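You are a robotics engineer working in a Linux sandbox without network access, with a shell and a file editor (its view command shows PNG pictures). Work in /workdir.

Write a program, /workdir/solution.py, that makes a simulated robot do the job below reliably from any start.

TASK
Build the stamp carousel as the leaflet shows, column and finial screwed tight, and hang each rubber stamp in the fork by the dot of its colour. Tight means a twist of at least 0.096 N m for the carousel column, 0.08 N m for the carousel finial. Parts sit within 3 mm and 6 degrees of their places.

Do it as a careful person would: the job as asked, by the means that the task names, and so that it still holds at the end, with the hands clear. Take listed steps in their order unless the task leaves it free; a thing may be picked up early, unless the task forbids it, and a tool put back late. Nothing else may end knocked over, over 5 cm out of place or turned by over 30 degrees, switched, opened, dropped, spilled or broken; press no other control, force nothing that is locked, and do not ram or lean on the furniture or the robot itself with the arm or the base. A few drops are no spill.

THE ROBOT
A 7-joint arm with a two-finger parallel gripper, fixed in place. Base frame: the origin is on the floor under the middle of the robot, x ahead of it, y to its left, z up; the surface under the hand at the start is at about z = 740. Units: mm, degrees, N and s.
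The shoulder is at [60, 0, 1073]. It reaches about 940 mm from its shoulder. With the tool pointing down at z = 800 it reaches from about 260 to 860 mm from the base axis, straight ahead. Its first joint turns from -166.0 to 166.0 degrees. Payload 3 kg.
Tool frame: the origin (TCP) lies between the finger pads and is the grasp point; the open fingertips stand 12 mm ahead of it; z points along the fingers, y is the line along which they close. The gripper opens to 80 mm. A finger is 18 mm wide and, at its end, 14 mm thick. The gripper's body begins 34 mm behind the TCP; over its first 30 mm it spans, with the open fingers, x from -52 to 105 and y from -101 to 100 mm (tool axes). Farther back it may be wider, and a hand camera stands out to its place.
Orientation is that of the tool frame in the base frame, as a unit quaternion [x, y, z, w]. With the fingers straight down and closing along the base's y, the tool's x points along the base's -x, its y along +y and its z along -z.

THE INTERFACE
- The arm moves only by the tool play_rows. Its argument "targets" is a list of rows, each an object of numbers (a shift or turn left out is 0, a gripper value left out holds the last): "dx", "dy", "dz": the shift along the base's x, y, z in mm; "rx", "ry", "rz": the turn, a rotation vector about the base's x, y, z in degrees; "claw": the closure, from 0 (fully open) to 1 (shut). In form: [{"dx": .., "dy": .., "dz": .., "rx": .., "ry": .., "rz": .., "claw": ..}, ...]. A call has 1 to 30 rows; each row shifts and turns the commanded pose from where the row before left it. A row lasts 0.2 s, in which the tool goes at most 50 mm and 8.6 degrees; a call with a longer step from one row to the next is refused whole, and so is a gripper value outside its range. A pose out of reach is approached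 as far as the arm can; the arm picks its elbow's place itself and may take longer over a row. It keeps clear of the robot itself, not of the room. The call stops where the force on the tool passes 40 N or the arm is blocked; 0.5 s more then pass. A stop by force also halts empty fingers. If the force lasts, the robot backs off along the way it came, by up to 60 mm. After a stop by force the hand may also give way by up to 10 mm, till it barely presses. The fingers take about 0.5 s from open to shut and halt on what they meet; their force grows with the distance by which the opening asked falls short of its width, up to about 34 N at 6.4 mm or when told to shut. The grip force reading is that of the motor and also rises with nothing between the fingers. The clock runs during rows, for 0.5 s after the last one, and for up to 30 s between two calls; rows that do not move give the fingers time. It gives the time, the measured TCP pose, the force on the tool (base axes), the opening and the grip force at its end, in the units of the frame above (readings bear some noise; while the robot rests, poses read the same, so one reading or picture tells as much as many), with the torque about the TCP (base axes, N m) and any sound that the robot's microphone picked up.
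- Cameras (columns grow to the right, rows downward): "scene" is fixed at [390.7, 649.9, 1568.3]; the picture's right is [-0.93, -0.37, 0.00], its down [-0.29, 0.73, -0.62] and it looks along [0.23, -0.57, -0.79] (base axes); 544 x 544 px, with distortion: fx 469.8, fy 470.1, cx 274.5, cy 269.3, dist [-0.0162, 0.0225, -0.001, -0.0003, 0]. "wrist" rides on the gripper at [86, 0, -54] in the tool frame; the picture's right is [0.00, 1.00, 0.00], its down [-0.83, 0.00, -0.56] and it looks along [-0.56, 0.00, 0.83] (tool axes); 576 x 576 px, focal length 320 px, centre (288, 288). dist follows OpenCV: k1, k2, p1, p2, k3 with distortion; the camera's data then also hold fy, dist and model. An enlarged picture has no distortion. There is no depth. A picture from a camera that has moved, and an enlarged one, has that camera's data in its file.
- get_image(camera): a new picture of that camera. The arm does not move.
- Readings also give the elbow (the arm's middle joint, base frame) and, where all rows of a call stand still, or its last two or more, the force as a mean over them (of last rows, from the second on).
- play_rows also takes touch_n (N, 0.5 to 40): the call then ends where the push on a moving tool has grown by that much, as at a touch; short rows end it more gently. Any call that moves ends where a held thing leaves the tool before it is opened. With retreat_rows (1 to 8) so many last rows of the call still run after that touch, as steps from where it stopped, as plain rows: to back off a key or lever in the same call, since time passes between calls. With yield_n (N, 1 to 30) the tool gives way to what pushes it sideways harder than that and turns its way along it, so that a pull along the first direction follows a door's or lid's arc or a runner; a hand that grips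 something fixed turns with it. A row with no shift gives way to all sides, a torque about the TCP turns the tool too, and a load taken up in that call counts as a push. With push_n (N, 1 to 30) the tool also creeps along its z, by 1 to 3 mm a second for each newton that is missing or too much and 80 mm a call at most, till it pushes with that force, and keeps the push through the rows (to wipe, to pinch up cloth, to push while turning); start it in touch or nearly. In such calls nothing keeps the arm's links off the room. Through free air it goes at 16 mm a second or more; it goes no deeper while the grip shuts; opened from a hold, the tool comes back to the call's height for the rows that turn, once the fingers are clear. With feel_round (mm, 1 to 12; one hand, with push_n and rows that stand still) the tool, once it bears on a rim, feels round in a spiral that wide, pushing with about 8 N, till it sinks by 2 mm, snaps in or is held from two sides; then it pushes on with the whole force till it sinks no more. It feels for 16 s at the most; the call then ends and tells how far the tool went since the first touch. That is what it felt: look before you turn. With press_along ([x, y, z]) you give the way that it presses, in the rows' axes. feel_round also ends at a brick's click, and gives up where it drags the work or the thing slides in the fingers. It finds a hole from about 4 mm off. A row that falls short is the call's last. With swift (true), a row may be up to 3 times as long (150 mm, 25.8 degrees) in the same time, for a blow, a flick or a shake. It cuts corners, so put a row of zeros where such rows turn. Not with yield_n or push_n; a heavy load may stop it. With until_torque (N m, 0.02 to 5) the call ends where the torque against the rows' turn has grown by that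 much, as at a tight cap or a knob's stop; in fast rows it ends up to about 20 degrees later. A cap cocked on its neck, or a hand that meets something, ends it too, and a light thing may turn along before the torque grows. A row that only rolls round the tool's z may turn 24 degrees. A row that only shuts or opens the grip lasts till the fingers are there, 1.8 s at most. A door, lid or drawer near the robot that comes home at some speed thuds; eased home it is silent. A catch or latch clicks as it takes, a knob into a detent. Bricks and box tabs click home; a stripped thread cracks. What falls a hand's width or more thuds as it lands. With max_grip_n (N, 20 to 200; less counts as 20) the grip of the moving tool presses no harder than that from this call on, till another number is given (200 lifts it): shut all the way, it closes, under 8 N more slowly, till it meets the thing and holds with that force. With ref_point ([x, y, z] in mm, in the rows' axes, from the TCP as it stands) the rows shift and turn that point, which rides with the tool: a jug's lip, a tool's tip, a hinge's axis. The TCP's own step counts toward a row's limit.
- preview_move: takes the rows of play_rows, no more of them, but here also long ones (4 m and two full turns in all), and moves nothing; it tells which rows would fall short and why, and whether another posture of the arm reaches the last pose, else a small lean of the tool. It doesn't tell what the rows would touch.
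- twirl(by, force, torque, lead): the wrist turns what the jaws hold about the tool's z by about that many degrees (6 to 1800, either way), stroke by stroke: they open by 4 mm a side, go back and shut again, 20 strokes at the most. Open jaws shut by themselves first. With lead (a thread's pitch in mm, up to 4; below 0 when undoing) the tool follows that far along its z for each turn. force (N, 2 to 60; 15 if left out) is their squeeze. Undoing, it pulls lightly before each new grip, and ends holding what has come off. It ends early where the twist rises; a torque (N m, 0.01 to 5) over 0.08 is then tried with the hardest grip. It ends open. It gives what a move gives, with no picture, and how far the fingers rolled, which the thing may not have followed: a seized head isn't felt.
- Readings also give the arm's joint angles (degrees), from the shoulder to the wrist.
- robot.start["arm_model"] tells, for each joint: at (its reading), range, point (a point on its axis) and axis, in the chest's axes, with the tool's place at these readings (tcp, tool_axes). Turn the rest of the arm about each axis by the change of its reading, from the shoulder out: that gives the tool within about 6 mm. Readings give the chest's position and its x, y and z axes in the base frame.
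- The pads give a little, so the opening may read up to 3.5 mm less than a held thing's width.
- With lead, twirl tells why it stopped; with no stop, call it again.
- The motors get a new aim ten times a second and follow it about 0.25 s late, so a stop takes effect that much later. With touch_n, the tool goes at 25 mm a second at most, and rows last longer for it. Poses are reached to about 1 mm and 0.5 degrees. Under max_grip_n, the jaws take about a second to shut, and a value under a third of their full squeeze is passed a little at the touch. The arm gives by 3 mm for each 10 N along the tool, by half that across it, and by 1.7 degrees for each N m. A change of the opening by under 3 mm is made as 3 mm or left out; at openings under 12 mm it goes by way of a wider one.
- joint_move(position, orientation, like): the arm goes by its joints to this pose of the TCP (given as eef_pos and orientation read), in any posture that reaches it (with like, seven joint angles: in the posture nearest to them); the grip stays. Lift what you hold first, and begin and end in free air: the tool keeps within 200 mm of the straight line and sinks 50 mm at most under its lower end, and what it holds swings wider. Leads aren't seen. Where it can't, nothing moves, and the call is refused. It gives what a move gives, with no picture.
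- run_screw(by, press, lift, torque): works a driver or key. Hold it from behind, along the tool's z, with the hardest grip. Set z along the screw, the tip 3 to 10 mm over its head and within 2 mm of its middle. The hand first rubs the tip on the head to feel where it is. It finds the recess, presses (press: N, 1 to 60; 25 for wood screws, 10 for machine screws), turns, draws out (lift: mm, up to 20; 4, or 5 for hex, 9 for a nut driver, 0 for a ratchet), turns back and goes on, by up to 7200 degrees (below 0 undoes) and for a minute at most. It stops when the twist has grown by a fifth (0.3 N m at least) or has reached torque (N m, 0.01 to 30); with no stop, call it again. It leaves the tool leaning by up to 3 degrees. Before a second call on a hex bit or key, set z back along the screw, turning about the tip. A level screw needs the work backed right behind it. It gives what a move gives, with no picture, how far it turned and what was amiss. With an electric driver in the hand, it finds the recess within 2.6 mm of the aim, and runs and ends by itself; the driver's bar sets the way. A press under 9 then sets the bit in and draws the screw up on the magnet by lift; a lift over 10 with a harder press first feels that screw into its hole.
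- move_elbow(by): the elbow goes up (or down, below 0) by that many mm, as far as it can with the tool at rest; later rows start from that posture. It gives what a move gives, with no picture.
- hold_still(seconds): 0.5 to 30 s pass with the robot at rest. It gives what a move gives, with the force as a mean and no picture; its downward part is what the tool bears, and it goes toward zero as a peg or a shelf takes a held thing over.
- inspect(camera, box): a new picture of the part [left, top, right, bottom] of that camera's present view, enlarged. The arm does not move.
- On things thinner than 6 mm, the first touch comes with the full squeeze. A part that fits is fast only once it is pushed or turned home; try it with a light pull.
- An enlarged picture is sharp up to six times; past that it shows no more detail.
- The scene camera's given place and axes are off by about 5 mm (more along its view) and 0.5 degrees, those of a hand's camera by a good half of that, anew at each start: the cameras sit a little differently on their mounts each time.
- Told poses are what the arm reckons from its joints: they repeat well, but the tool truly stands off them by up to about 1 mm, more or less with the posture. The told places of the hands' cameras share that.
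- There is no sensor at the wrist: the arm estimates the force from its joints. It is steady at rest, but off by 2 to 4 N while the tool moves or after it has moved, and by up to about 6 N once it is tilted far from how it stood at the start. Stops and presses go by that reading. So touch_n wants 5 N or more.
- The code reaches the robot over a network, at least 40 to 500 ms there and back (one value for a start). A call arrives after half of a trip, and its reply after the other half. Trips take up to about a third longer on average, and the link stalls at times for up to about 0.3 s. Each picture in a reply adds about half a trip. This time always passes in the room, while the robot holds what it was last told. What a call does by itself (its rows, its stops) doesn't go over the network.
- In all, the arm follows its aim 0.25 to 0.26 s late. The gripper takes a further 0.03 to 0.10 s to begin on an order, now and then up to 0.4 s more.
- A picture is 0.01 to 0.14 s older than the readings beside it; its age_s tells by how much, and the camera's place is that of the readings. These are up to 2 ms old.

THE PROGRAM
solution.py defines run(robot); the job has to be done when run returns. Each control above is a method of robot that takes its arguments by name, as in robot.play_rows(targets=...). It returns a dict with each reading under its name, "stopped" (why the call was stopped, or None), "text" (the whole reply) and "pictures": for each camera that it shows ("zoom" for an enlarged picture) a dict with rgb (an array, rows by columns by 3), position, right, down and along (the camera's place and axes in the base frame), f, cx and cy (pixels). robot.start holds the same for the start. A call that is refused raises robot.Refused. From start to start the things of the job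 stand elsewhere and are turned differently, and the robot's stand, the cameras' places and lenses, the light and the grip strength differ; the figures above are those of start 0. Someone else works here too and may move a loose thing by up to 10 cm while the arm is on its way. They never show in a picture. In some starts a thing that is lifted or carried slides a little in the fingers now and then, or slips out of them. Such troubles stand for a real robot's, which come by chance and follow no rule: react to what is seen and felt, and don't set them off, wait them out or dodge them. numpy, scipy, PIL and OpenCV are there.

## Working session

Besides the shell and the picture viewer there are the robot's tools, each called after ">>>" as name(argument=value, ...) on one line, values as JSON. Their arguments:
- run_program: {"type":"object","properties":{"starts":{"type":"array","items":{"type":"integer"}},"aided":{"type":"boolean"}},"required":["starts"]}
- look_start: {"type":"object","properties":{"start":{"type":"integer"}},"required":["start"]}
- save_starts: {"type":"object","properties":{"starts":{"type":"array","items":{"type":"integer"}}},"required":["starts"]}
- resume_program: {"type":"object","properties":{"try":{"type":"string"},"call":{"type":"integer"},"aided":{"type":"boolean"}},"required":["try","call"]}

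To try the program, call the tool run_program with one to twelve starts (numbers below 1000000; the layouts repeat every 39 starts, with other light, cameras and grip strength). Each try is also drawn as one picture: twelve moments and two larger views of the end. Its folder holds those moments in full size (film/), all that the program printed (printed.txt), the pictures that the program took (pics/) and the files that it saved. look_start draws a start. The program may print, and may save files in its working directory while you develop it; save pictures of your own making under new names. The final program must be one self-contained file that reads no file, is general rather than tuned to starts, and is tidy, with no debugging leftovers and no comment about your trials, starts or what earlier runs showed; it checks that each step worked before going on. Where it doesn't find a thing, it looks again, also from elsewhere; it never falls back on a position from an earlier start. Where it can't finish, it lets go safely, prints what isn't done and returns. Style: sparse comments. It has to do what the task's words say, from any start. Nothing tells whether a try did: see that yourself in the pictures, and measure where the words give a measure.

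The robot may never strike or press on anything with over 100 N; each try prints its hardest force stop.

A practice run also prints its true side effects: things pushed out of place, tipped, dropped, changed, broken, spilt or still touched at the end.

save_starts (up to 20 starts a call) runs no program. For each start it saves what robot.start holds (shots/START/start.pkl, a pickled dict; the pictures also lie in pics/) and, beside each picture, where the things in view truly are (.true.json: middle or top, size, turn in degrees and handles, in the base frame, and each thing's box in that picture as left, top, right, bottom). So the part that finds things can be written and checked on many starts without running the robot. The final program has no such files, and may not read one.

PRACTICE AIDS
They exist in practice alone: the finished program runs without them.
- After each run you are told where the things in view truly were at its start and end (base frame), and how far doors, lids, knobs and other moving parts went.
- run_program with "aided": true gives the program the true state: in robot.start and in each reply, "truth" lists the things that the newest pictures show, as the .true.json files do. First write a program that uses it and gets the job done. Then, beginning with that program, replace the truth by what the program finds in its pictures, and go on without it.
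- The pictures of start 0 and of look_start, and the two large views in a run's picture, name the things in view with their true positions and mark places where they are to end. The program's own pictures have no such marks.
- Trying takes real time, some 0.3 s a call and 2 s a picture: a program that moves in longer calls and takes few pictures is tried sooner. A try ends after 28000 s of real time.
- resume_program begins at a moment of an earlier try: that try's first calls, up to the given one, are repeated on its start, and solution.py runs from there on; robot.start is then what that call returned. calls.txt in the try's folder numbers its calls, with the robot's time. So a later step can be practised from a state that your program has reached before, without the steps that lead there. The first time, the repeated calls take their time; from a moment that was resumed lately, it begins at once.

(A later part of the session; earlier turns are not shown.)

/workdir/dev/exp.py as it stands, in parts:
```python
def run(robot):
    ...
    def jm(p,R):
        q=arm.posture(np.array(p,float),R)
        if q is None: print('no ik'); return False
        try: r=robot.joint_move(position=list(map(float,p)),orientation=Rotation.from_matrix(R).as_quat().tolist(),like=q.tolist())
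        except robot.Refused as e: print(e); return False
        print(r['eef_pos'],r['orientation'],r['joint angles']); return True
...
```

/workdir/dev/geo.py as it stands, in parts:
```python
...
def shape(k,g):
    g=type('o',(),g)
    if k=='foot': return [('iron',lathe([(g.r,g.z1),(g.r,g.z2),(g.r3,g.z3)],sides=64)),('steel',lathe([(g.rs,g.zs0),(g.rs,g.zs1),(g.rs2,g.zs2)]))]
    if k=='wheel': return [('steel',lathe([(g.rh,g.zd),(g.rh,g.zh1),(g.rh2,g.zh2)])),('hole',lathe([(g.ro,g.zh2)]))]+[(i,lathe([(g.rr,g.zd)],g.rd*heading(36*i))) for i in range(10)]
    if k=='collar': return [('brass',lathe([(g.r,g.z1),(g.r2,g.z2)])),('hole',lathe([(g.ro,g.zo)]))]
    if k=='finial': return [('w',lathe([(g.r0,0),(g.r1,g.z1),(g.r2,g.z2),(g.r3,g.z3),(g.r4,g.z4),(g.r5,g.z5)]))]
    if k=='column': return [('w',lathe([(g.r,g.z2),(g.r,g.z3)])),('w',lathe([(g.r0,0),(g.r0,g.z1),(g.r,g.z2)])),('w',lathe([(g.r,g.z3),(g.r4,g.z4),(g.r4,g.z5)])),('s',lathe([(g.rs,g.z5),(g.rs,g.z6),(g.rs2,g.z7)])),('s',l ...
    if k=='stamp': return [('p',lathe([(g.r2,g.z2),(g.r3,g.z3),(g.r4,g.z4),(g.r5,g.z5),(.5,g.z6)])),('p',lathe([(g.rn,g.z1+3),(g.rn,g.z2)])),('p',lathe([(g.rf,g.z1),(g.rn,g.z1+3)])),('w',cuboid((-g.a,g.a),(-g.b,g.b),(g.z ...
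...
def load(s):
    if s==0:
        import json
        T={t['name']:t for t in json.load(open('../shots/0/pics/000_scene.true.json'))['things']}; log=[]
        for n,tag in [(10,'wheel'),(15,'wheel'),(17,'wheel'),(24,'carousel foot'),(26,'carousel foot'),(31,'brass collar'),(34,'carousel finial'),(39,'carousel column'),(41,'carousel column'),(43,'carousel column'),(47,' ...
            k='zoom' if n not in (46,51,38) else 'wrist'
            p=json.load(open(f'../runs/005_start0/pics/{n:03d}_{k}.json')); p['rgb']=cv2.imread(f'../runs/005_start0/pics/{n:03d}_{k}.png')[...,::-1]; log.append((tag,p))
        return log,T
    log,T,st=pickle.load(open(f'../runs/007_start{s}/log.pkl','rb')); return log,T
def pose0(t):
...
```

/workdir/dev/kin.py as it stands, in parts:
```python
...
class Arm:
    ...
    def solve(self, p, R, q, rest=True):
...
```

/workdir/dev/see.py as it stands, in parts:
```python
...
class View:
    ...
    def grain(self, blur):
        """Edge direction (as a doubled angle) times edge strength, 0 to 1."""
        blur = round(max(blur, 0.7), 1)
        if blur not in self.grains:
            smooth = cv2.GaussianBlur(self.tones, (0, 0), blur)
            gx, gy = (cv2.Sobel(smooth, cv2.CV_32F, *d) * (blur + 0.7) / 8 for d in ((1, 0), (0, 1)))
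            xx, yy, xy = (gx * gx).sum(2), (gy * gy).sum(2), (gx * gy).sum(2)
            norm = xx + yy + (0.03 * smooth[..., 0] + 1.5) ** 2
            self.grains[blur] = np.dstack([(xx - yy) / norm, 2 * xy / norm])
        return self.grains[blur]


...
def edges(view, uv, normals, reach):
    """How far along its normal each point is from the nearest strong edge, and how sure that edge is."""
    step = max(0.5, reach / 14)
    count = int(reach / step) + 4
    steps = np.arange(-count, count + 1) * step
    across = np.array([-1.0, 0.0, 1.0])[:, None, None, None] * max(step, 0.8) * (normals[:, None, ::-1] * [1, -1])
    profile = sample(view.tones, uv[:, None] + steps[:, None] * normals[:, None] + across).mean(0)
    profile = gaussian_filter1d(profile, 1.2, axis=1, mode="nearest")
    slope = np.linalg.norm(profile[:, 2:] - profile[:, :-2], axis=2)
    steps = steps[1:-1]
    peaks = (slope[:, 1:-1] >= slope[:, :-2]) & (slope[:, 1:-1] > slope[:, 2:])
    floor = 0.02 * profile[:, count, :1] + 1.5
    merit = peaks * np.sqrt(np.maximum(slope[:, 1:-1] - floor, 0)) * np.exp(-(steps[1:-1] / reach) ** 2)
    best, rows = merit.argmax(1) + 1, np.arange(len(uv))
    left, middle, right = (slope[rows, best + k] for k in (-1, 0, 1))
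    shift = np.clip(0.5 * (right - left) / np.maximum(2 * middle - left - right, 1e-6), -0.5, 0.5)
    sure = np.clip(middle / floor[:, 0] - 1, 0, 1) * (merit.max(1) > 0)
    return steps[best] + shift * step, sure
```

View /workdir/pics/m.png

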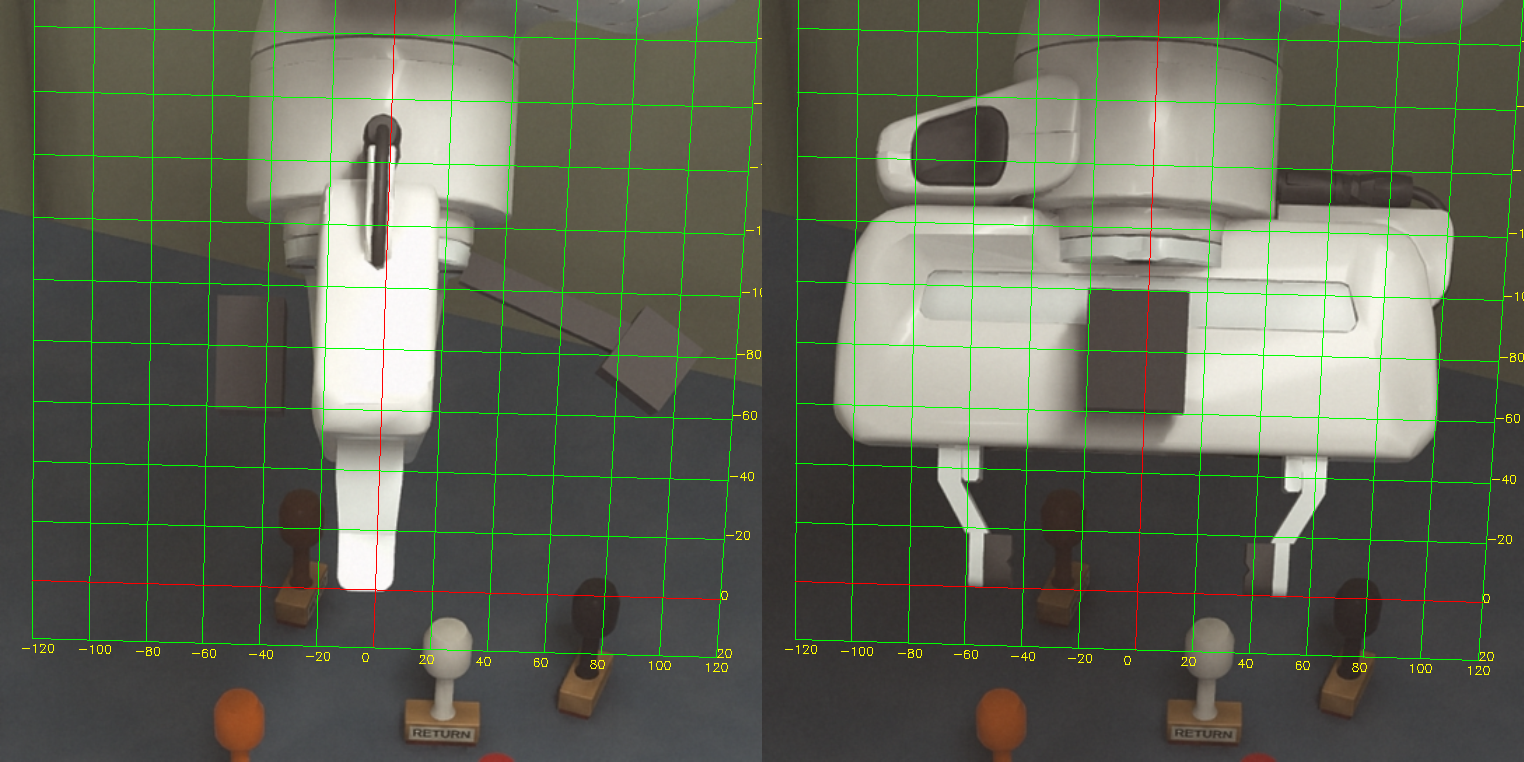

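```bash
mkdir -p /workdir/src; cd /workdir/src; cat > a_base.py <<'E'
"""Builds the stamp carousel and hangs the stamps. Units: mm, degrees, N."""
import copy
import itertools

import cv2
import numpy as np
from scipy.ndimage import gaussian_filter1d
from scipy.optimize import linear_sum_assignment
from scipy.spatial.transform import Rotation

X, Y, Z = np.eye(3)
DOWN = np.diag([-1.0, 1.0, -1.0])


def turn(axis, degrees=1.0):
    return cv2.Rodrigues(np.radians(np.asarray(axis, float) * degrees))[0]


def rotvec(R):
    return np.degrees(Rotation.from_matrix(R).as_rotvec())


def norm(v):
    return float(np.linalg.norm(v))


def unit(v):
    return np.asarray(v, float) / max(norm(v), 1e-9)


def flat(v):
    return np.array([v[0], v[1], 0.0])


def heading(degrees):
    return np.array([np.cos(np.radians(degrees)), np.sin(np.radians(degrees)), 0.0])


def bearing(v):
    return float(np.degrees(np.arctan2(v[1], v[0])))


def wrap(degrees):
    return (degrees + 180.0) % 360.0 - 180.0


def swing(a, b):
    """The shortest rotation that takes direction a to direction b."""
    axis = np.cross(a, b)
    return turn(unit(axis), np.degrees(np.arctan2(norm(axis), a @ b)))


def tool(facing, lean=0.0):
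    """Fingers down, camera looking along `facing`, fingertips swung that way by `lean`."""
    return turn(Z, facing) @ turn(Y, -lean) @ DOWN


def lathe(profile, at=(0, 0), sides=36):
    angles = np.linspace(0, 2 * np.pi, sides, endpoint=False)
    return np.vstack([np.c_[at[0] + r * np.cos(angles), at[1] + r * np.sin(angles), np.full(sides, z)]
                      for r, z in profile])


def cuboid(xs, ys, zs):
    return np.array(list(itertools.product(xs, ys, zs)), float)


def ring(radius, height, count=8, phase=0.0):
    return [radius * heading(phase + 360 * i / count) + height * Z for i in range(count)]


# The hand, in the tool frame. Finger shapes are for the +y finger of shut jaws.
LENS = np.array([86.0, 0.0, -53.6])
LENS_AXES = turn(Y, -34.22) @ np.array([Y, -X, Z]).T
FINGER_SHAPES = [cuboid((-9.5, 9.5), (0, 14.5), (-7, 12.5)),
                 np.vstack([cuboid((-10, 10), (7, 15), (-6,)), cuboid((-12, 12), (8, 26), (-24, -36))])]
PALM_FACE = cuboid((-18, 18), (-100, 100), (-60, -34))
FINGER_BALLS = np.array([(x, y, z, 4.0) for x in (-5, 5) for y, z in
                         ((4, 8), (10, 8), (4, -2), (10, -2), (14, -11), (18, -18), (21, -25), (21, -32))])
HAND_BALLS = np.array([(0, y, z, r) for y in range(-84, 85, 14) for z, r in ((-53, 20), (-76, 24), (-100, 24))]
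                      + [(-43, y, z, 11) for y in (-9, 9) for z in (-54, -65, -76)]
                      + [(95, 0, -66, 22), (72, 0, -76, 10), (56, 0, -83, 10), (40, 0, -90, 10)]
                      + [(0, 0, z, 48) for z in (-135, -165, -200, -235)]
                      + [(*v, 26) for v in ring(66, -130)], float)

# Log brightness, log red over blue and log greenness, each less that of the table top.
PAINTS = {"white": (0.65, 0.23, 0.02), "black": (-0.7, 0.31, -0.04), "yellow": (0.15, 1.55, 0.52),
          "orange": (-0.15, 1.52, 0.04), "red": (-0.3, 1.32, -0.47), "brown": (-0.45, 0.7, -0.05),
          "pink": (0.35, 0.5, -0.37), "purple": (-0.2, -0.03, -0.58), "blue": (-0.15, -0.72, -0.16),
          "green": (-0.28, 0.19, 0.6)}
TONES = dict(PAINTS, beech=(-0.05, 0.8, 0.04), walnut=(-0.42, 0.7, -0.11), brass=(0.0, 0.95, 0.15),
             iron=(-0.5, 0.28, -0.01), steel=(0.05, 0.26, 0.01), paper=(0.6, 0.36, 0.05))
GREY = np.array([0.25, 0.0])

STUD_TOP, BOSS_TOP = 42.0, 28.0
COLUMN_LENGTH, FLANGE_TOP, SPINDLE_TOP = 150.6, 100.0, 139.6
PLATE, HUB_TOP, COLLAR_HEIGHT = 3.6, 29.5, 8.5
DOT_RADIUS, SEAT_RADIUS, RIM_RADIUS = 58.0, 83.0, 104.0
KNOB_BASE = 44.5

# Convex pieces as (stuff, corners); later ones are drawn over earlier ones.
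SHAPES = {
    "foot": [("iron", lathe([(65.7, 1.8), (65.7, 5.7), (63.7, 8.6)], sides=72)),
             ("steel", lathe([(4, BOSS_TOP), (4, 39), (2.8, STUD_TOP)]))],
    "column": [("walnut", lathe([(15.9, 0), (15.9, 5), (11.35, 10)])),
               ("walnut", lathe([(11.35, 10), (11.35, 87.6)])),
               ("walnut", lathe([(11.35, 87.6), (17.85, 95.8), (17.85, FLANGE_TOP)])),
               ("steel", lathe([(4.9, FLANGE_TOP), (4.9, 138.3), (4.3, SPINDLE_TOP)])),
               ("steel", lathe([(2.8, SPINDLE_TOP), (2.8, 149.3), (1.5, COLUMN_LENGTH)]))],
    "wheel": [("dot", lathe([(9.47, PLATE)], at)) for at in ring(DOT_RADIUS, 0, 10)]
             + [("steel", lathe([(14, PLATE), (14, 27.4), (13, HUB_TOP)])), ("hole", lathe([(5.28, HUB_TOP)]))],
    "collar": [("brass", lathe([(11.9, 7.6), (11.6, 8.3)])), ("hole", lathe([(5.34, 7.7)]))],
    "finial": [("walnut", lathe([(11.8, 0), (12.4, 1.6), (12.45, 15.4), (10.5, 21.9), (5, 28.1), (1, 30)]))],
    "stamp": [("beech", cuboid((-18.8, 18.8), (-8.8, 8.8), (2.5, 15.1))),
              ("paint", lathe([(6.45, 15.1), (4.47, 18.1)])), ("paint", lathe([(4.47, 18), (4.47, 46)])),
              ("paint", lathe([(9, KNOB_BASE), (11.95, 49.2), (11.97, 63.3), (9, 69.4), (0.5, 71.3)]))],
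    "leaflet": [("paper", np.array([(x, y, z) for x, z in ((0, 2), (150, 266)) for y in (-212, 212)], float))],
}
# Cylinders (radius, bottom, top) that enclose each kind of part.
SOLIDS = {
    "foot": [(66, 0, 10), (42, 0, 16), (21, 0, BOSS_TOP), (4, 0, STUD_TOP)],
    "column": [(16, 0, 9), (11.5, 0, 90), (18, 90, FLANGE_TOP), (5, 0, COLUMN_LENGTH)],
    "wheel": [(RIM_RADIUS, 0, 6), (14, 0, HUB_TOP)],
    "collar": [(12, 0, COLLAR_HEIGHT)],
    "finial": [(12.5, 0, 30)],
    "stamp": [(21, 0, 15), (6, 0, 45), (12, 45, 72)],
}
# Ways of resting on the table: attitude, height of the origin, period of the yaw.
RESTS = {
    "foot": [(np.eye(3), 0, 0)],
    "column": [(turn(Y, 88.3), 14.5, 360), (np.eye(3), 0, 0)],
    "wheel": [(np.eye(3), 0, 36)],
    "collar": [(np.eye(3), 0, 0)],
    "finial": [(np.eye(3), 0, 0), (turn(Y, 90), 12.4, 360)],
    "stamp": [(np.eye(3), 0, 180), (turn(Y, 86) @ turn(Z, 90), 8.7, 360), (turn(Y, 98), 19, 360)],
    "leaflet": [(np.eye(3), 0, 360)],
}
# Points where a part's colour should show (weight over 0) or should not (under 0).
MARKS = {
    "foot": [("iron", v, 1) for v in ring(50, 11) + ring(30, 16, 4)] + [("table", v, 1) for v in ring(82, 0, 12)],
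    "column": [("walnut", z * Z, 1) for z in (8, 25, 42, 59, 76, 93)] + [("steel", z * Z, 0.5) for z in (112, 130)]
              + [("walnut", v, -0.5) for v in cuboid((0,), (-26, 26), (20, 50, 80))]
              + [("walnut", z * Z, -0.5) for z in (-18, 125)],
    "wheel": [("dot", v, 1) for v in ring(DOT_RADIUS, PLATE, 10)]
             + [("dot", v, -0.5) for v in ring(DOT_RADIUS, PLATE, 10, 18) + ring(86, PLATE, 10, 18)],
    "collar": [("brass", v, 1) for v in ring(8.5, 8)] + [("brass", v, -1) for v in ring(19, 8)],
    "finial": [("walnut", v, 1) for v in ring(5, 15, 4)] + [("walnut", v, -0.5) for v in ring(23, 15)],
    "stamp": [("paint", v, 1) for v in ring(5, 58, 4)] + [("paint", v, -0.5) for v in ring(25, 58)]
             + [("beech", v, 0.7) for v in cuboid((-13, 13), (0,), (12,))],
    "leaflet": [("paper", np.array([0.57 * z, y, z]), 1) for z in (10, 45) for y in (-196, -150, -25, 25, 150, 196)]
               + [("paper", np.array([-18.0, y, 0]), -1) for y in (-196, -100, 0, 100, 196)]
               + [("paper", np.array([0.57 * z, y, z]), -1) for z in (10, 45) for y in (-230, 230)],
}


class Trouble(Exception):
    """A step did not go as planned and may be tried again."""


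class Part:
    def __init__(self, kind, colour=None):
        self.kind, self.colour = kind, colour
        self.name = f"{colour} {kind}" if colour else kind
        self.p, self.R = None, np.eye(3)
        self.fitted = False
        self.label_known = False

    def at(self, p, R=None):
        other = copy.copy(self)
        other.p, other.R = np.array(p, float), self.R if R is None else R
        return other

    def world(self, local):
        return self.p + np.asarray(local, float) @ self.R.T

    @property
    def upright(self):
        return self.R[2, 2] > 0.96

    @property
    def middle(self):
        return self.world(Z * max(points[:, 2].max() for _, points in SHAPES[self.kind]) / 2)

    def pieces(self):
        return [(self.colour if stuff == "paint" else stuff, self.world(points)) for stuff, points in SHAPES[self.kind]]

    def distance(self, points):
        x, y, z = ((points - self.p) @ self.R).T
        if self.kind == "leaflet":
            return np.max([0.492 * z - 0.871 * x - 4, abs(y) - 218, z - 270, x - 200], axis=0)
        gaps = [np.stack([np.hypot(x, y) - r, np.maximum(low - z, z - high)]) for r, low, high in SOLIDS[self.kind]]
        return np.min([np.linalg.norm(np.maximum(g, 0), axis=0) + np.minimum(g.max(0), 0) for g in gaps], axis=0)

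    def hull_points(self):
        return self.world(np.vstack([lathe([(r, z)], sides=int(6 + r / 3)) for r, low, high in SOLIDS[self.kind]
                                     for z in np.linspace(low, high, 2 + int((high - low) / 20))]))
E
cat > c_vision.py <<'E'


def sample(image, uv):
    points = np.asarray(uv, np.float32).reshape(-1, 2)
    count = len(points)
    points = np.vstack([points, np.zeros((512 - count % 512, 2), np.float32)]).reshape(-1, 512, 2)
    values = cv2.remap(image, points, None, cv2.INTER_LINEAR, borderMode=cv2.BORDER_REPLICATE)
    return values.reshape(-1, *image.shape[2:])[:count].reshape(*uv.shape[:-1], *image.shape[2:])


def log_tones(rgb):
    r, g, b = np.moveaxis(np.log(rgb + 4), -1, 0)
    return np.stack([(r + g + b) / 3, r - b, g - (r + b) / 2], -1)


def mismatch(tones, stuff):
    """Squared distance of colours from a material's, with room for shade and sheen."""
    light, chroma = tones[..., 0], tones[..., 1:]
    if stuff == "table":
        return (np.maximum(abs(chroma[..., 0] + 0.06) - 0.15, 0) / 0.05) ** 2 + (chroma[..., 1] / 0.1) ** 2
    if stuff == "dot":
        return np.min([mismatch(tones, paint) for paint in PAINTS], axis=0)
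    own = np.array(TONES[stuff][1:]) - GREY
    strength = np.clip((chroma - GREY) @ own / max(own @ own, 1e-6), 0.7, 1.3)
    off = ((chroma - GREY - strength[..., None] * own) ** 2).sum(-1) / (0.085 + 0.07 * norm(own)) ** 2
    return off + (np.maximum(abs(light - TONES[stuff][0]) - 0.25, 0) / 0.2) ** 2


def likeness(tones, stuff):
    return np.exp(-0.5 * mismatch(tones, stuff)).astype(np.float32)


class Camera:
    """What is learnt about a camera: how it truly sits on its mount, and how the table looks to it."""

    def __init__(self):
        self.mount = np.zeros(6)
        self.table_tone = np.zeros(3)

    def balance(self, views):
        tones = np.vstack([log_tones(v.rgb[:v.size * 2 // 3:3, ::3]).reshape(-1, 3) for v in views])
        self.table_tone = np.median(tones[tones[:, 1] < np.percentile(tones[:, 1], 60)], axis=0)


class View:
    def __init__(self, picture, camera, width=None):
        self.rgb = np.asarray(picture["rgb"], np.float32)
        self.told = np.array(picture["position"], float)
        self.axes = Rotation.from_matrix(np.array([picture[k] for k in ("right", "down", "along")]).T).as_matrix()
        self.f, self.size = picture["f"], len(self.rgb)
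        self.centre = np.array([picture["cx"], picture["cy"]]) - 0.5
        self.camera, self.width = camera, width
        self.hand_R = self.axes @ LENS_AXES.T
        self.hand_p = self.told - self.hand_R @ LENS
        r, g, b = np.moveaxis(self.rgb, -1, 0)
        self.signal = np.dstack([(r + g + b) / 3, 1.5 * (r - b), 1.5 * (g - (r + b) / 2)])
        self.grains = {}

    @property
    def eye(self):
        return self.told + self.axes @ self.camera.mount[:3]

    @property
    def R(self):
        return self.axes @ turn(self.camera.mount[3:])

    def project(self, points):
        local = (points - self.eye) @ self.R
        return self.centre + self.f * local[..., :2] / np.maximum(local[..., 2:], 1.0)

    def scale(self, point):
        return self.f / max((point - self.eye) @ self.R[:, 2], 1.0)

    def holds(self, uv, margin=3):
        return ((uv >= margin) & (uv <= np.array(self.rgb.shape[1::-1]) - 1 - margin)).all(-1)

    def tones(self, uv=None):
        return log_tones(self.rgb if uv is None else sample(self.rgb, uv)) - self.camera.table_tone

    def hand(self):
        if self.width is None:
            return []
        pieces = [(shape + Y * self.width / 2) * [1, side, 1] for shape in FINGER_SHAPES for side in (-1, 1)]
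        return [Hull(self, self.hand_p + piece @ self.hand_R.T) for piece in pieces + [PALM_FACE]]

    def open_area(self):
        area = np.ones(self.rgb.shape[:2], np.uint8)
        for hull in self.hand():
            cv2.fillConvexPoly(area, hull.corners.astype(np.int32), 0)
        return cv2.erode(area, np.ones((21, 21), np.uint8)).astype(np.float32)

    def grain(self, blur):
        """Edge direction (as a doubled angle) times edge strength, 0 to 1."""
        blur = round(2 * min(max(blur, 0.5), 6)) / 2
        if blur not in self.grains:
            smooth = cv2.GaussianBlur(self.signal, (0, 0), blur)
            gx, gy = (cv2.Sobel(smooth, cv2.CV_32F, *d) * ((blur + 0.7) / 8) for d in ((1, 0), (0, 1)))
            xx, yy, xy = (gx * gx).sum(2), (gy * gy).sum(2), (gx * gy).sum(2)
            total = xx + yy + (0.03 * smooth[..., 0] + 1.5) ** 2
            self.grains[blur] = np.dstack([(xx - yy) / total, 2 * xy / total])
        return self.grains[blur]

    def edges(self, uv, normals, reach):
        """How far along its normal each point is from the nearest strong edge, and how sure that edge is."""
        step = max(0.5, reach / 14)
        count = int(reach / step) + 4
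        steps = np.arange(-count, count + 1) * step
        across = np.array([-1, 0, 1])[:, None, None, None] * max(step, 0.8) * (normals[:, None, ::-1] * [1, -1])
        profile = sample(self.signal, uv[:, None] + steps[:, None] * normals[:, None] + across).mean(0)
        profile = gaussian_filter1d(profile, 1.2, axis=1, mode="nearest")
        slope = np.linalg.norm(profile[:, 2:] - profile[:, :-2], axis=2)
        peaks = (slope[:, 1:-1] >= slope[:, :-2]) & (slope[:, 1:-1] > slope[:, 2:])
        floor = 0.02 * profile[:, count, :1] + 1.5
        merit = peaks * np.sqrt(np.maximum(slope[:, 1:-1] - floor, 0)) * np.exp(-(steps[2:-2] / reach) ** 2)
        best, rows = merit.argmax(1) + 1, np.arange(len(uv))
        left, middle, right = (slope[rows, best + k] for k in (-1, 0, 1))
        shift = np.clip(0.5 * (right - left) / np.maximum(2 * middle - left - right, 1e-6), -0.5, 0.5)
        sure = np.clip(middle / floor[:, 0] - 1, 0, 1) * (merit.max(1) > 0)
        return steps[best + 1] + shift * step, sure


class Hull:
    def __init__(self, view, points):
        uv = view.project(points)
        self.first = cv2.convexHull(uv.astype(np.float32), returnPoints=False).ravel()
        self.second = np.roll(self.first, -1)
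        self.corners = uv[self.first]
        sides = uv[self.second] - self.corners
        self.lengths = np.maximum(np.linalg.norm(sides, axis=1), 1e-9)
        self.normals = sides[:, ::-1] * [1, -1] / self.lengths[:, None]
        self.offsets = (self.normals * self.corners).sum(1)

    def outside(self, uv):
        return (uv @ self.normals.T - self.offsets).max(-1)


def outline(view, part, others=()):
    """Points on the part's visible edges, their outward normals in the picture, and the stuff inside them."""
    scale = view.scale(part.middle)
    spots, normals, stuffs = np.zeros((0, 3)), np.zeros((0, 2)), np.zeros(0, object)
    if scale > view.f / 40:
        return spots, normals, stuffs
    pieces = part.pieces()
    hulls = [Hull(view, points) for _, points in pieces]
    step = max(scale * (1.0 if len(pieces) < 5 else 2.0), 1.5, max(h.lengths.sum() for h in hulls) / 150)
    for i, (hull, (stuff, points)) in enumerate(zip(hulls, pieces)):
        ends = np.cumsum(hull.lengths)
        along = np.arange(step / 2, ends[-1], step)
        side = np.searchsorted(ends, along)
        share = ((ends[side] - along) / hull.lengths[side])[:, None]
        new = points[hull.first[side]] * share + points[hull.second[side]] * (1 - share)
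        uv = view.project(new)
        keep = view.holds(uv)
        for j, other in enumerate(hulls):
            if j > i or (j < i and pieces[j][0] == stuff):
                keep &= other.outside(uv + hull.normals[side] * 0.15 * scale) > 0
        spots, normals = np.vstack([spots, new[keep]]), np.vstack([normals, hull.normals[side][keep]])
        stuffs = np.r_[stuffs, [stuff] * keep.sum()]
    uv = view.project(spots)
    keep = np.ones(len(uv), bool)
    for hull in view.hand():
        keep &= hull.outside(uv) > 1 + 0.5 * scale
    sight = unit(part.middle - view.eye)
    for other in others:
        offset = other.middle - part.middle
        if offset @ sight < 0 and norm(np.cross(offset, sight)) < 130:
            for _, points in other.pieces():
                keep &= Hull(view, points).outside(uv) > 1
    return spots[keep], normals[keep], stuffs[keep]


def seek(part, views, span, step, turns=(np.eye(3),), plane=(X, Y), pivot=None, others=()):
    """Moves the part to the shift and turn at which its outline lies best on the pictures' edges."""
    ticks = np.arange(-round(span / step), round(span / step) + 1) * step
    shifts = np.array(list(itertools.product(ticks, ticks))) @ np.array(plane)
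    pivot = part.middle if pivot is None else pivot
    best = (-1.0, part.p, part.R)
    for R in turns:
        trial = part.at(pivot + R @ (part.p - pivot), R @ part.R)
        total, count = np.zeros(len(shifts)), 10
        for view in views:
            spots, normals, _ = outline(view, trial, others)
            if len(spots):
                skip = 1 + len(spots) // 70
                (nx, ny), spots = normals[::skip].T, spots[::skip]
                grain = sample(view.grain(0.6 * step * view.scale(pivot)), view.project(spots + shifts[:, None]))
                total += skip * (grain[..., 0] @ (nx * nx - ny * ny) + grain[..., 1] @ (2 * nx * ny))
                count += skip * len(spots)
        if total.max() / count > best[0]:
            best = (total.max() / count, trial.p + shifts[total.argmax()], trial.R)
    _, part.p, part.R = best


def adjust(sightings, slack, reaches, frame=np.eye(3), others=(), camera=None):
    """Fits the poses of (part, views) pairs to edges; with a camera, also its mount and the table's height."""
    spread = np.r_[np.tile(slack, len(sightings)), [4, 4, 5, 0.4, 0.4, 0.4, 1.0] if camera else np.zeros(7)] + 1e-4
    moved = np.zeros(len(spread))
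    if camera:
        moved[-7:-1] = camera.mount
    for reach in reaches:
        H, b = np.diag(spread ** -2.0), -moved / spread ** 2
        for i, (part, views) in enumerate(sightings):
            slots = np.r_[6 * i:6 * i + 6, -7:0]
            for view in views:
                spots, normals, _ = outline(view, part, others)
                if len(spots) < 5:
                    continue
                uv, scale = view.project(spots), view.scale(part.middle)
                window = max(reach, 1.5 / scale)
                gaps, sure = view.edges(uv, normals, window * scale)
                gaps = gaps / scale
                g = np.stack([((view.project(spots + 0.01 * e) - uv) * normals).sum(1) for e in np.eye(3)], 1)
                g /= 0.01 * scale
                J = np.c_[g @ frame, np.radians(np.cross(spots - part.middle, g)) @ frame,
                          -g @ view.axes, -np.radians(np.cross(spots - view.eye, g)) @ view.axes, g[:, 2]]
                weights = sure / (1 + (gaps / (0.35 * window)) ** 2) ** 2 / (0.3 ** 2 + (0.6 / scale) ** 2)
                H[np.ix_(slots, slots)] += J.T @ (J * weights[:, None])
                b[slots] += J.T @ (weights * gaps)
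        change = np.linalg.solve(H, b)
        moved += change
        for (part, _), own in zip(sightings, change[:-7].reshape(-1, 6)):
            R, middle = turn(frame @ own[3:]), part.middle
            part.p, part.R = middle + R @ (part.p - middle) + frame @ own[:3] + change[-1] * Z, R @ part.R
        if camera:
            camera.mount = camera.mount + change[-7:-1]
    return moved[-1]


def agreement(part, views, others=()):
    """The share of the outline that lies on edges, and how well the colours just inside it match."""
    hits, colours = [np.zeros(8)], [np.zeros(3)]
    for view in views:
        spots, normals, stuffs = outline(view, part, others)
        if len(spots) < 5:
            continue
        uv, scale = view.project(spots), view.scale(part.middle)
        near = max(0.5 * scale, 0.9)
        gaps, sure = view.edges(uv, normals, 2 * near)
        hits.append((abs(gaps) < near) * np.minimum(2 * sure, 1))
        tones = view.tones(uv - normals * max(3 * scale, 2))
        for stuff in set(stuffs) - {"hole", "steel"}:
            colours.append(likeness(tones[stuffs == stuff], stuff))
    return np.concatenate(hits).mean(), np.concatenate(colours).mean()


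def settle(part, views, span, yaws=(0,), others=()):
    """Finds a part that rests within `span` of where it is thought to be."""
    step = max(span / 6, 0.8)
    seek(part, views, span, step, [turn(Z, yaw) for yaw in yaws], others=others)
    tip = 0 if part.upright else 1.5
    adjust([(part, views)], [5, 5, tip / 2, tip, tip, 10], [2 * step, 1.5, 1, 0.7, 0.6], others=others)
    return agreement(part, views, others)


class Chart:
    """Several views laid over each other on a grid across the table, at any height."""
    CELL = 3.0

    def __init__(self, views, table, low, high):
        self.views, self.table = views, table
        self.low = np.array(low[:2], float)
        xs, ys = (np.arange(low[i], high[i], self.CELL) for i in (0, 1))
        self.grid = np.dstack(np.meshgrid(xs, ys) + (np.zeros((len(ys), len(xs))),))
        self.tones = [view.tones() for view in views]
        self.areas = [view.open_area() for view in views]
        self.maps, self.lookups, self.layers = {}, {}, {}

    def layer(self, stuff, height=0.0):
        height = 4 * round(height / 4)
        if stuff not in self.maps:
            self.maps[stuff] = [likeness(t, stuff) * area for t, area in zip(self.tones, self.areas)]
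        if height not in self.lookups:
            uvs = [v.project(self.grid + (self.table + height) * Z).astype(np.float32) for v in self.views]
            self.lookups[height] = uvs, sum(cv2.remap(a, uv, None, cv2.INTER_LINEAR) for a, uv in zip(self.areas, uvs))
        if (stuff, height) not in self.layers:
            uvs, seen = self.lookups[height]
            total = sum(cv2.remap(m, uv, None, cv2.INTER_LINEAR) for m, uv in zip(self.maps[stuff], uvs))
            self.layers[stuff, height] = total / (seen + 0.3)
        return self.layers[stuff, height]

    def top(self):
        """Corners of the table top, as far as it is seen."""
        mask = cv2.morphologyEx((self.layer("table") > 0.45).astype(np.uint8), cv2.MORPH_OPEN, np.ones((5, 5)))
        contours = cv2.findContours(mask, cv2.RETR_EXTERNAL, cv2.CHAIN_APPROX_SIMPLE)[0]
        if not contours:
            raise Trouble("the table top is not in view")
        return (cv2.convexHull(max(contours, key=cv2.contourArea))[:, 0] * self.CELL + self.low).astype(np.float32)

    def guesses(self, part, rest, count=4):
        attitude, lift, period = rest
        marks = MARKS[part.kind]
        yaws = np.arange(0, period, {36: 6, 180: 45, 360: 10}[period]) if period else [0]
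        height, width = self.grid.shape[:2]
        best, best_yaw = np.full((height, width), -9, np.float32), np.zeros((height, width), np.float32)
        for yaw in yaws:
            score = np.zeros((height, width), np.float32)
            for stuff, spot, weight in marks:
                spot = turn(Z, yaw) @ attitude @ spot + lift * Z
                layer = self.layer(part.colour if stuff == "paint" else stuff, max(spot[2], 0))
                dx, dy = np.round(spot[:2] / self.CELL).astype(int)
                if abs(dx) < width and abs(dy) < height:
                    score[max(-dy, 0):height - max(dy, 0), max(-dx, 0):width - max(dx, 0)] += (
                        weight * layer[max(dy, 0):height - max(-dy, 0), max(dx, 0):width - max(-dx, 0)])
            best_yaw[score > best] = yaw
            best = np.maximum(best, score)
        best /= sum(weight for _, _, weight in marks if weight > 0)
        found = []
        while len(found) < count and best.max() > max([0.08] + [0.5 * score for score, _ in found]):
            row, col = np.unravel_index(best.argmax(), best.shape)
            p = self.grid[row, col] + (self.table + lift) * Z
            found.append((best[row, col], part.at(p, turn(Z, best_yaw[row, col]) @ attitude)))
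            cv2.circle(best, (int(col), int(row)), 7, -9, -1)
        return found

    def find(self, part, others, top):
        """The best-supported resting pose of the part that is on the table and not taken by another."""
        best = (0.0, None)
        for rest in RESTS[part.kind]:
            yaws = {0: (0,), 36: (-4, 0, 4), 180: range(-75, 91, 15), 360: (-8, -4, 0, 4, 8)}[rest[2]]
            for score, guess in self.guesses(part, rest):
                if cv2.pointPolygonTest(top, tuple(guess.middle[:2]), False) < 0 or best[0] > score * 0.9:
                    continue
                edge, colour = settle(guess, self.views, 18 if part.kind == "leaflet" else 9, yaws, others)
                clash = any(other.distance(guess.middle[None])[0] < 4 for other in others if other.kind != "leaflet")
                if edge > 0.45 and colour > 0.25 and not clash and score * edge > best[0]:
                    best = (score * edge, guess)
        return best[1]
E
cd ../dev; cat > t_det.py <<'E'
import pickle,time,sys
for f in ('a_base','c_vision'): exec(open(f'../src/{f}.py').read())
np.set_printoptions(precision=2,suppress=True,linewidth=200)
for s in map(int,sys.argv[1:]):
    log,T,st=pickle.load(open(f'../runs/007_start{s}/log.pkl','rb')); t0=time.time()
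    cam=Camera(); views=[View(p,cam,80) for t,p in log if t=='survey']; cam.balance(views)
    ch=Chart(views,740,(-200,-750),(1050,1050)); top=ch.top(); found=[]; o=''
    for part in [Part(k) for k in ('leaflet','wheel','foot','column')]+[Part('stamp',c) for c in PAINTS]+[Part('finial'),Part('collar')]:
        g=ch.find(part,found,top)
        t=[t for n,t in T.items() if part.kind in n and (part.colour or '') in n]
        if g is None: o+=f' {part.name} MISSING;'; continue
        found.append(g); e=norm((g.middle-t[0]['centre'])[:2]) if t else -1
        o+=f" {part.name[:6]} {e:.0f} {np.array(agreement(g,views,found[:-1]))}"+(f" {wrap(2*(bearing(g.R[:,0])-t[0]['yaw']))/2:.0f}" if part.kind=='stamp' else '')+';'
    dz=adjust([(g,views) for g in found if g.upright and g.kind!='leaflet'],[5,5,0,0,0,10],[3,2,2,1,1,1],others=found,camera=cam)
    print(s,o,cam.mount,round(dz,2),round(time.time()-t0,1))
E
python3 t_det.py 1 4 9 20 28 37
```

```text
1  leafle 103 [0.68 0.62]; wheel 10 [0.88 0.89]; foot 5 [0.93 0.86]; column 4 [0.8  0.83]; white  4 [0.72 0.81] -3; black  8 [0.86 0.64] 2; yellow 4 [0.83 0.79] 0; orange 7 [0.81 0.67] 2; red st 5 [0.91 0.83] 0; brown  5 [0.76 0.85] -0; pink s 3 [0.91 0.89] 1; purple 6 [0.83 0.69] 1; blue s 7 [0.9  0.66] -0; green  4 [0.82 0.77] -0; finial 4 [0.71 0.78]; collar 5 [0.92 0.86]; [ 0.43  0.42 -3.   -0.44 -0.07 -0.01] -0.09 8.7
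4  leafle 97 [0.66 0.78]; wheel 3 [0.94 0.96]; foot 3 [0.91 0.86]; column 3 [0.81 0.87]; white  3 [0.91 0.8 ] 0; black  3 [0.85 0.72] 1; yellow 3 [0.79 0.64] 2; orange 3 [0.81 0.76] 0; red st 2 [0.62 0.86] -1; brown  3 [0.93 0.83] 1; pink s 3 [0.89 0.68] 0; purple 3 [0.87 0.82] -1; blue s 3 [0.8  0.72] 3; green  3 [0.74 0.51] -2; finial 3 [0.79 0.6 ]; collar 4 [0.9  0.89]; [ 0.26  0.93  1.27 -0.07 -0.02  0.  ] -0.03 9.0
9  leafle 90 [0.55 0.71]; wheel 6 [0.56 0.89]; foot MISSING; column MISSING; white stamp MISSING; black  5 [0.57 0.54] -7; yellow stamp MISSING; orange stamp MISSING; red st 3 [0.53 0.64] 4; brown  7 [0.49 0.67] 7; pink s 2 [0.58 0.73] 5; purple stamp MISSING; blue stamp MISSING; green  3 [0.54 0.53] -1; finial MISSING; collar 6 [0.57 0.78]; [-0.34  1.64  6.41  0.1  -0.17 -0.34] 0.15 13.7
20  leafle 95 [0.77 0.92]; wheel 0 [0.95 0.96]; foot 2 [0.65 0.85]; column 3 [0.69 0.47]; white  3 [0.53 0.71] -1; black  2 [0.73 0.66] 2; yellow stamp MISSING; orange 2 [0.59 0.7 ] -1; red st 3 [0.48 0.81] -7; brown  2 [0.78 0.89] 0; pink s 2 [0.62 0.7 ] -0; purple 2 [0.55 0.67] 7; blue s 3 [0.45 0.78] 3; green  2 [0.61 0.61] -1; finial 2 [0.76 0.51]; collar 2 [0.78 0.96]; [-0.48  0.33 -2.23  0.08 -0.   -0.16] -0.23 11.1
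28  leafle 94 [0.91 0.77]; wheel 1 [0.94 0.96]; foot 1 [0.87 0.92]; column 1 [0.79 0.9 ]; white  1 [0.78 0.89] 1; black  1 [0.88 0.77] -0; yellow 1 [0.76 0.91] 0; orange 1 [0.72 0.75] -0; red st 1 [0.74 0.86] 1; brown  1 [0.88 0.89] -1; pink s 1 [0.78 0.66] 0; purple 1 [0.79 0.86] -6; blue s 0 [0.76 0.74] 1; green  1 [0.7  0.76] 2; finial 1 [0.47 0.73]; collar 1 [0.93 0.95]; [ 0.65  2.04 -1.79  0.2  -0.04  0.02] -0.1 8.2
37  leafle 89 [0.71 0.84]; wheel 5 [0.62 0.94]; foot 2 [0.57 0.79]; column 4 [0.54 0.7 ]; white stamp MISSING; black  2 [0.59 0.55] -2; yellow 5 [0.48 0.55] -5; orange 5 [0.57 0.63] 1; red st 3 [0.53 0.7 ] -2; brown  4 [0.68 0.71] 0; pink stamp MISSING; purple 3 [0.59 0.63] -2; blue s 5 [0.52 0.7 ] 4; green  4 [0.55 0.6 ] 6; finial 3 [0.61 0.59]; collar 4 [0.5  0.85]; [-0.68  0.11 -2.62  0.22 -0.1  -0.33] 0.22 14.7
```

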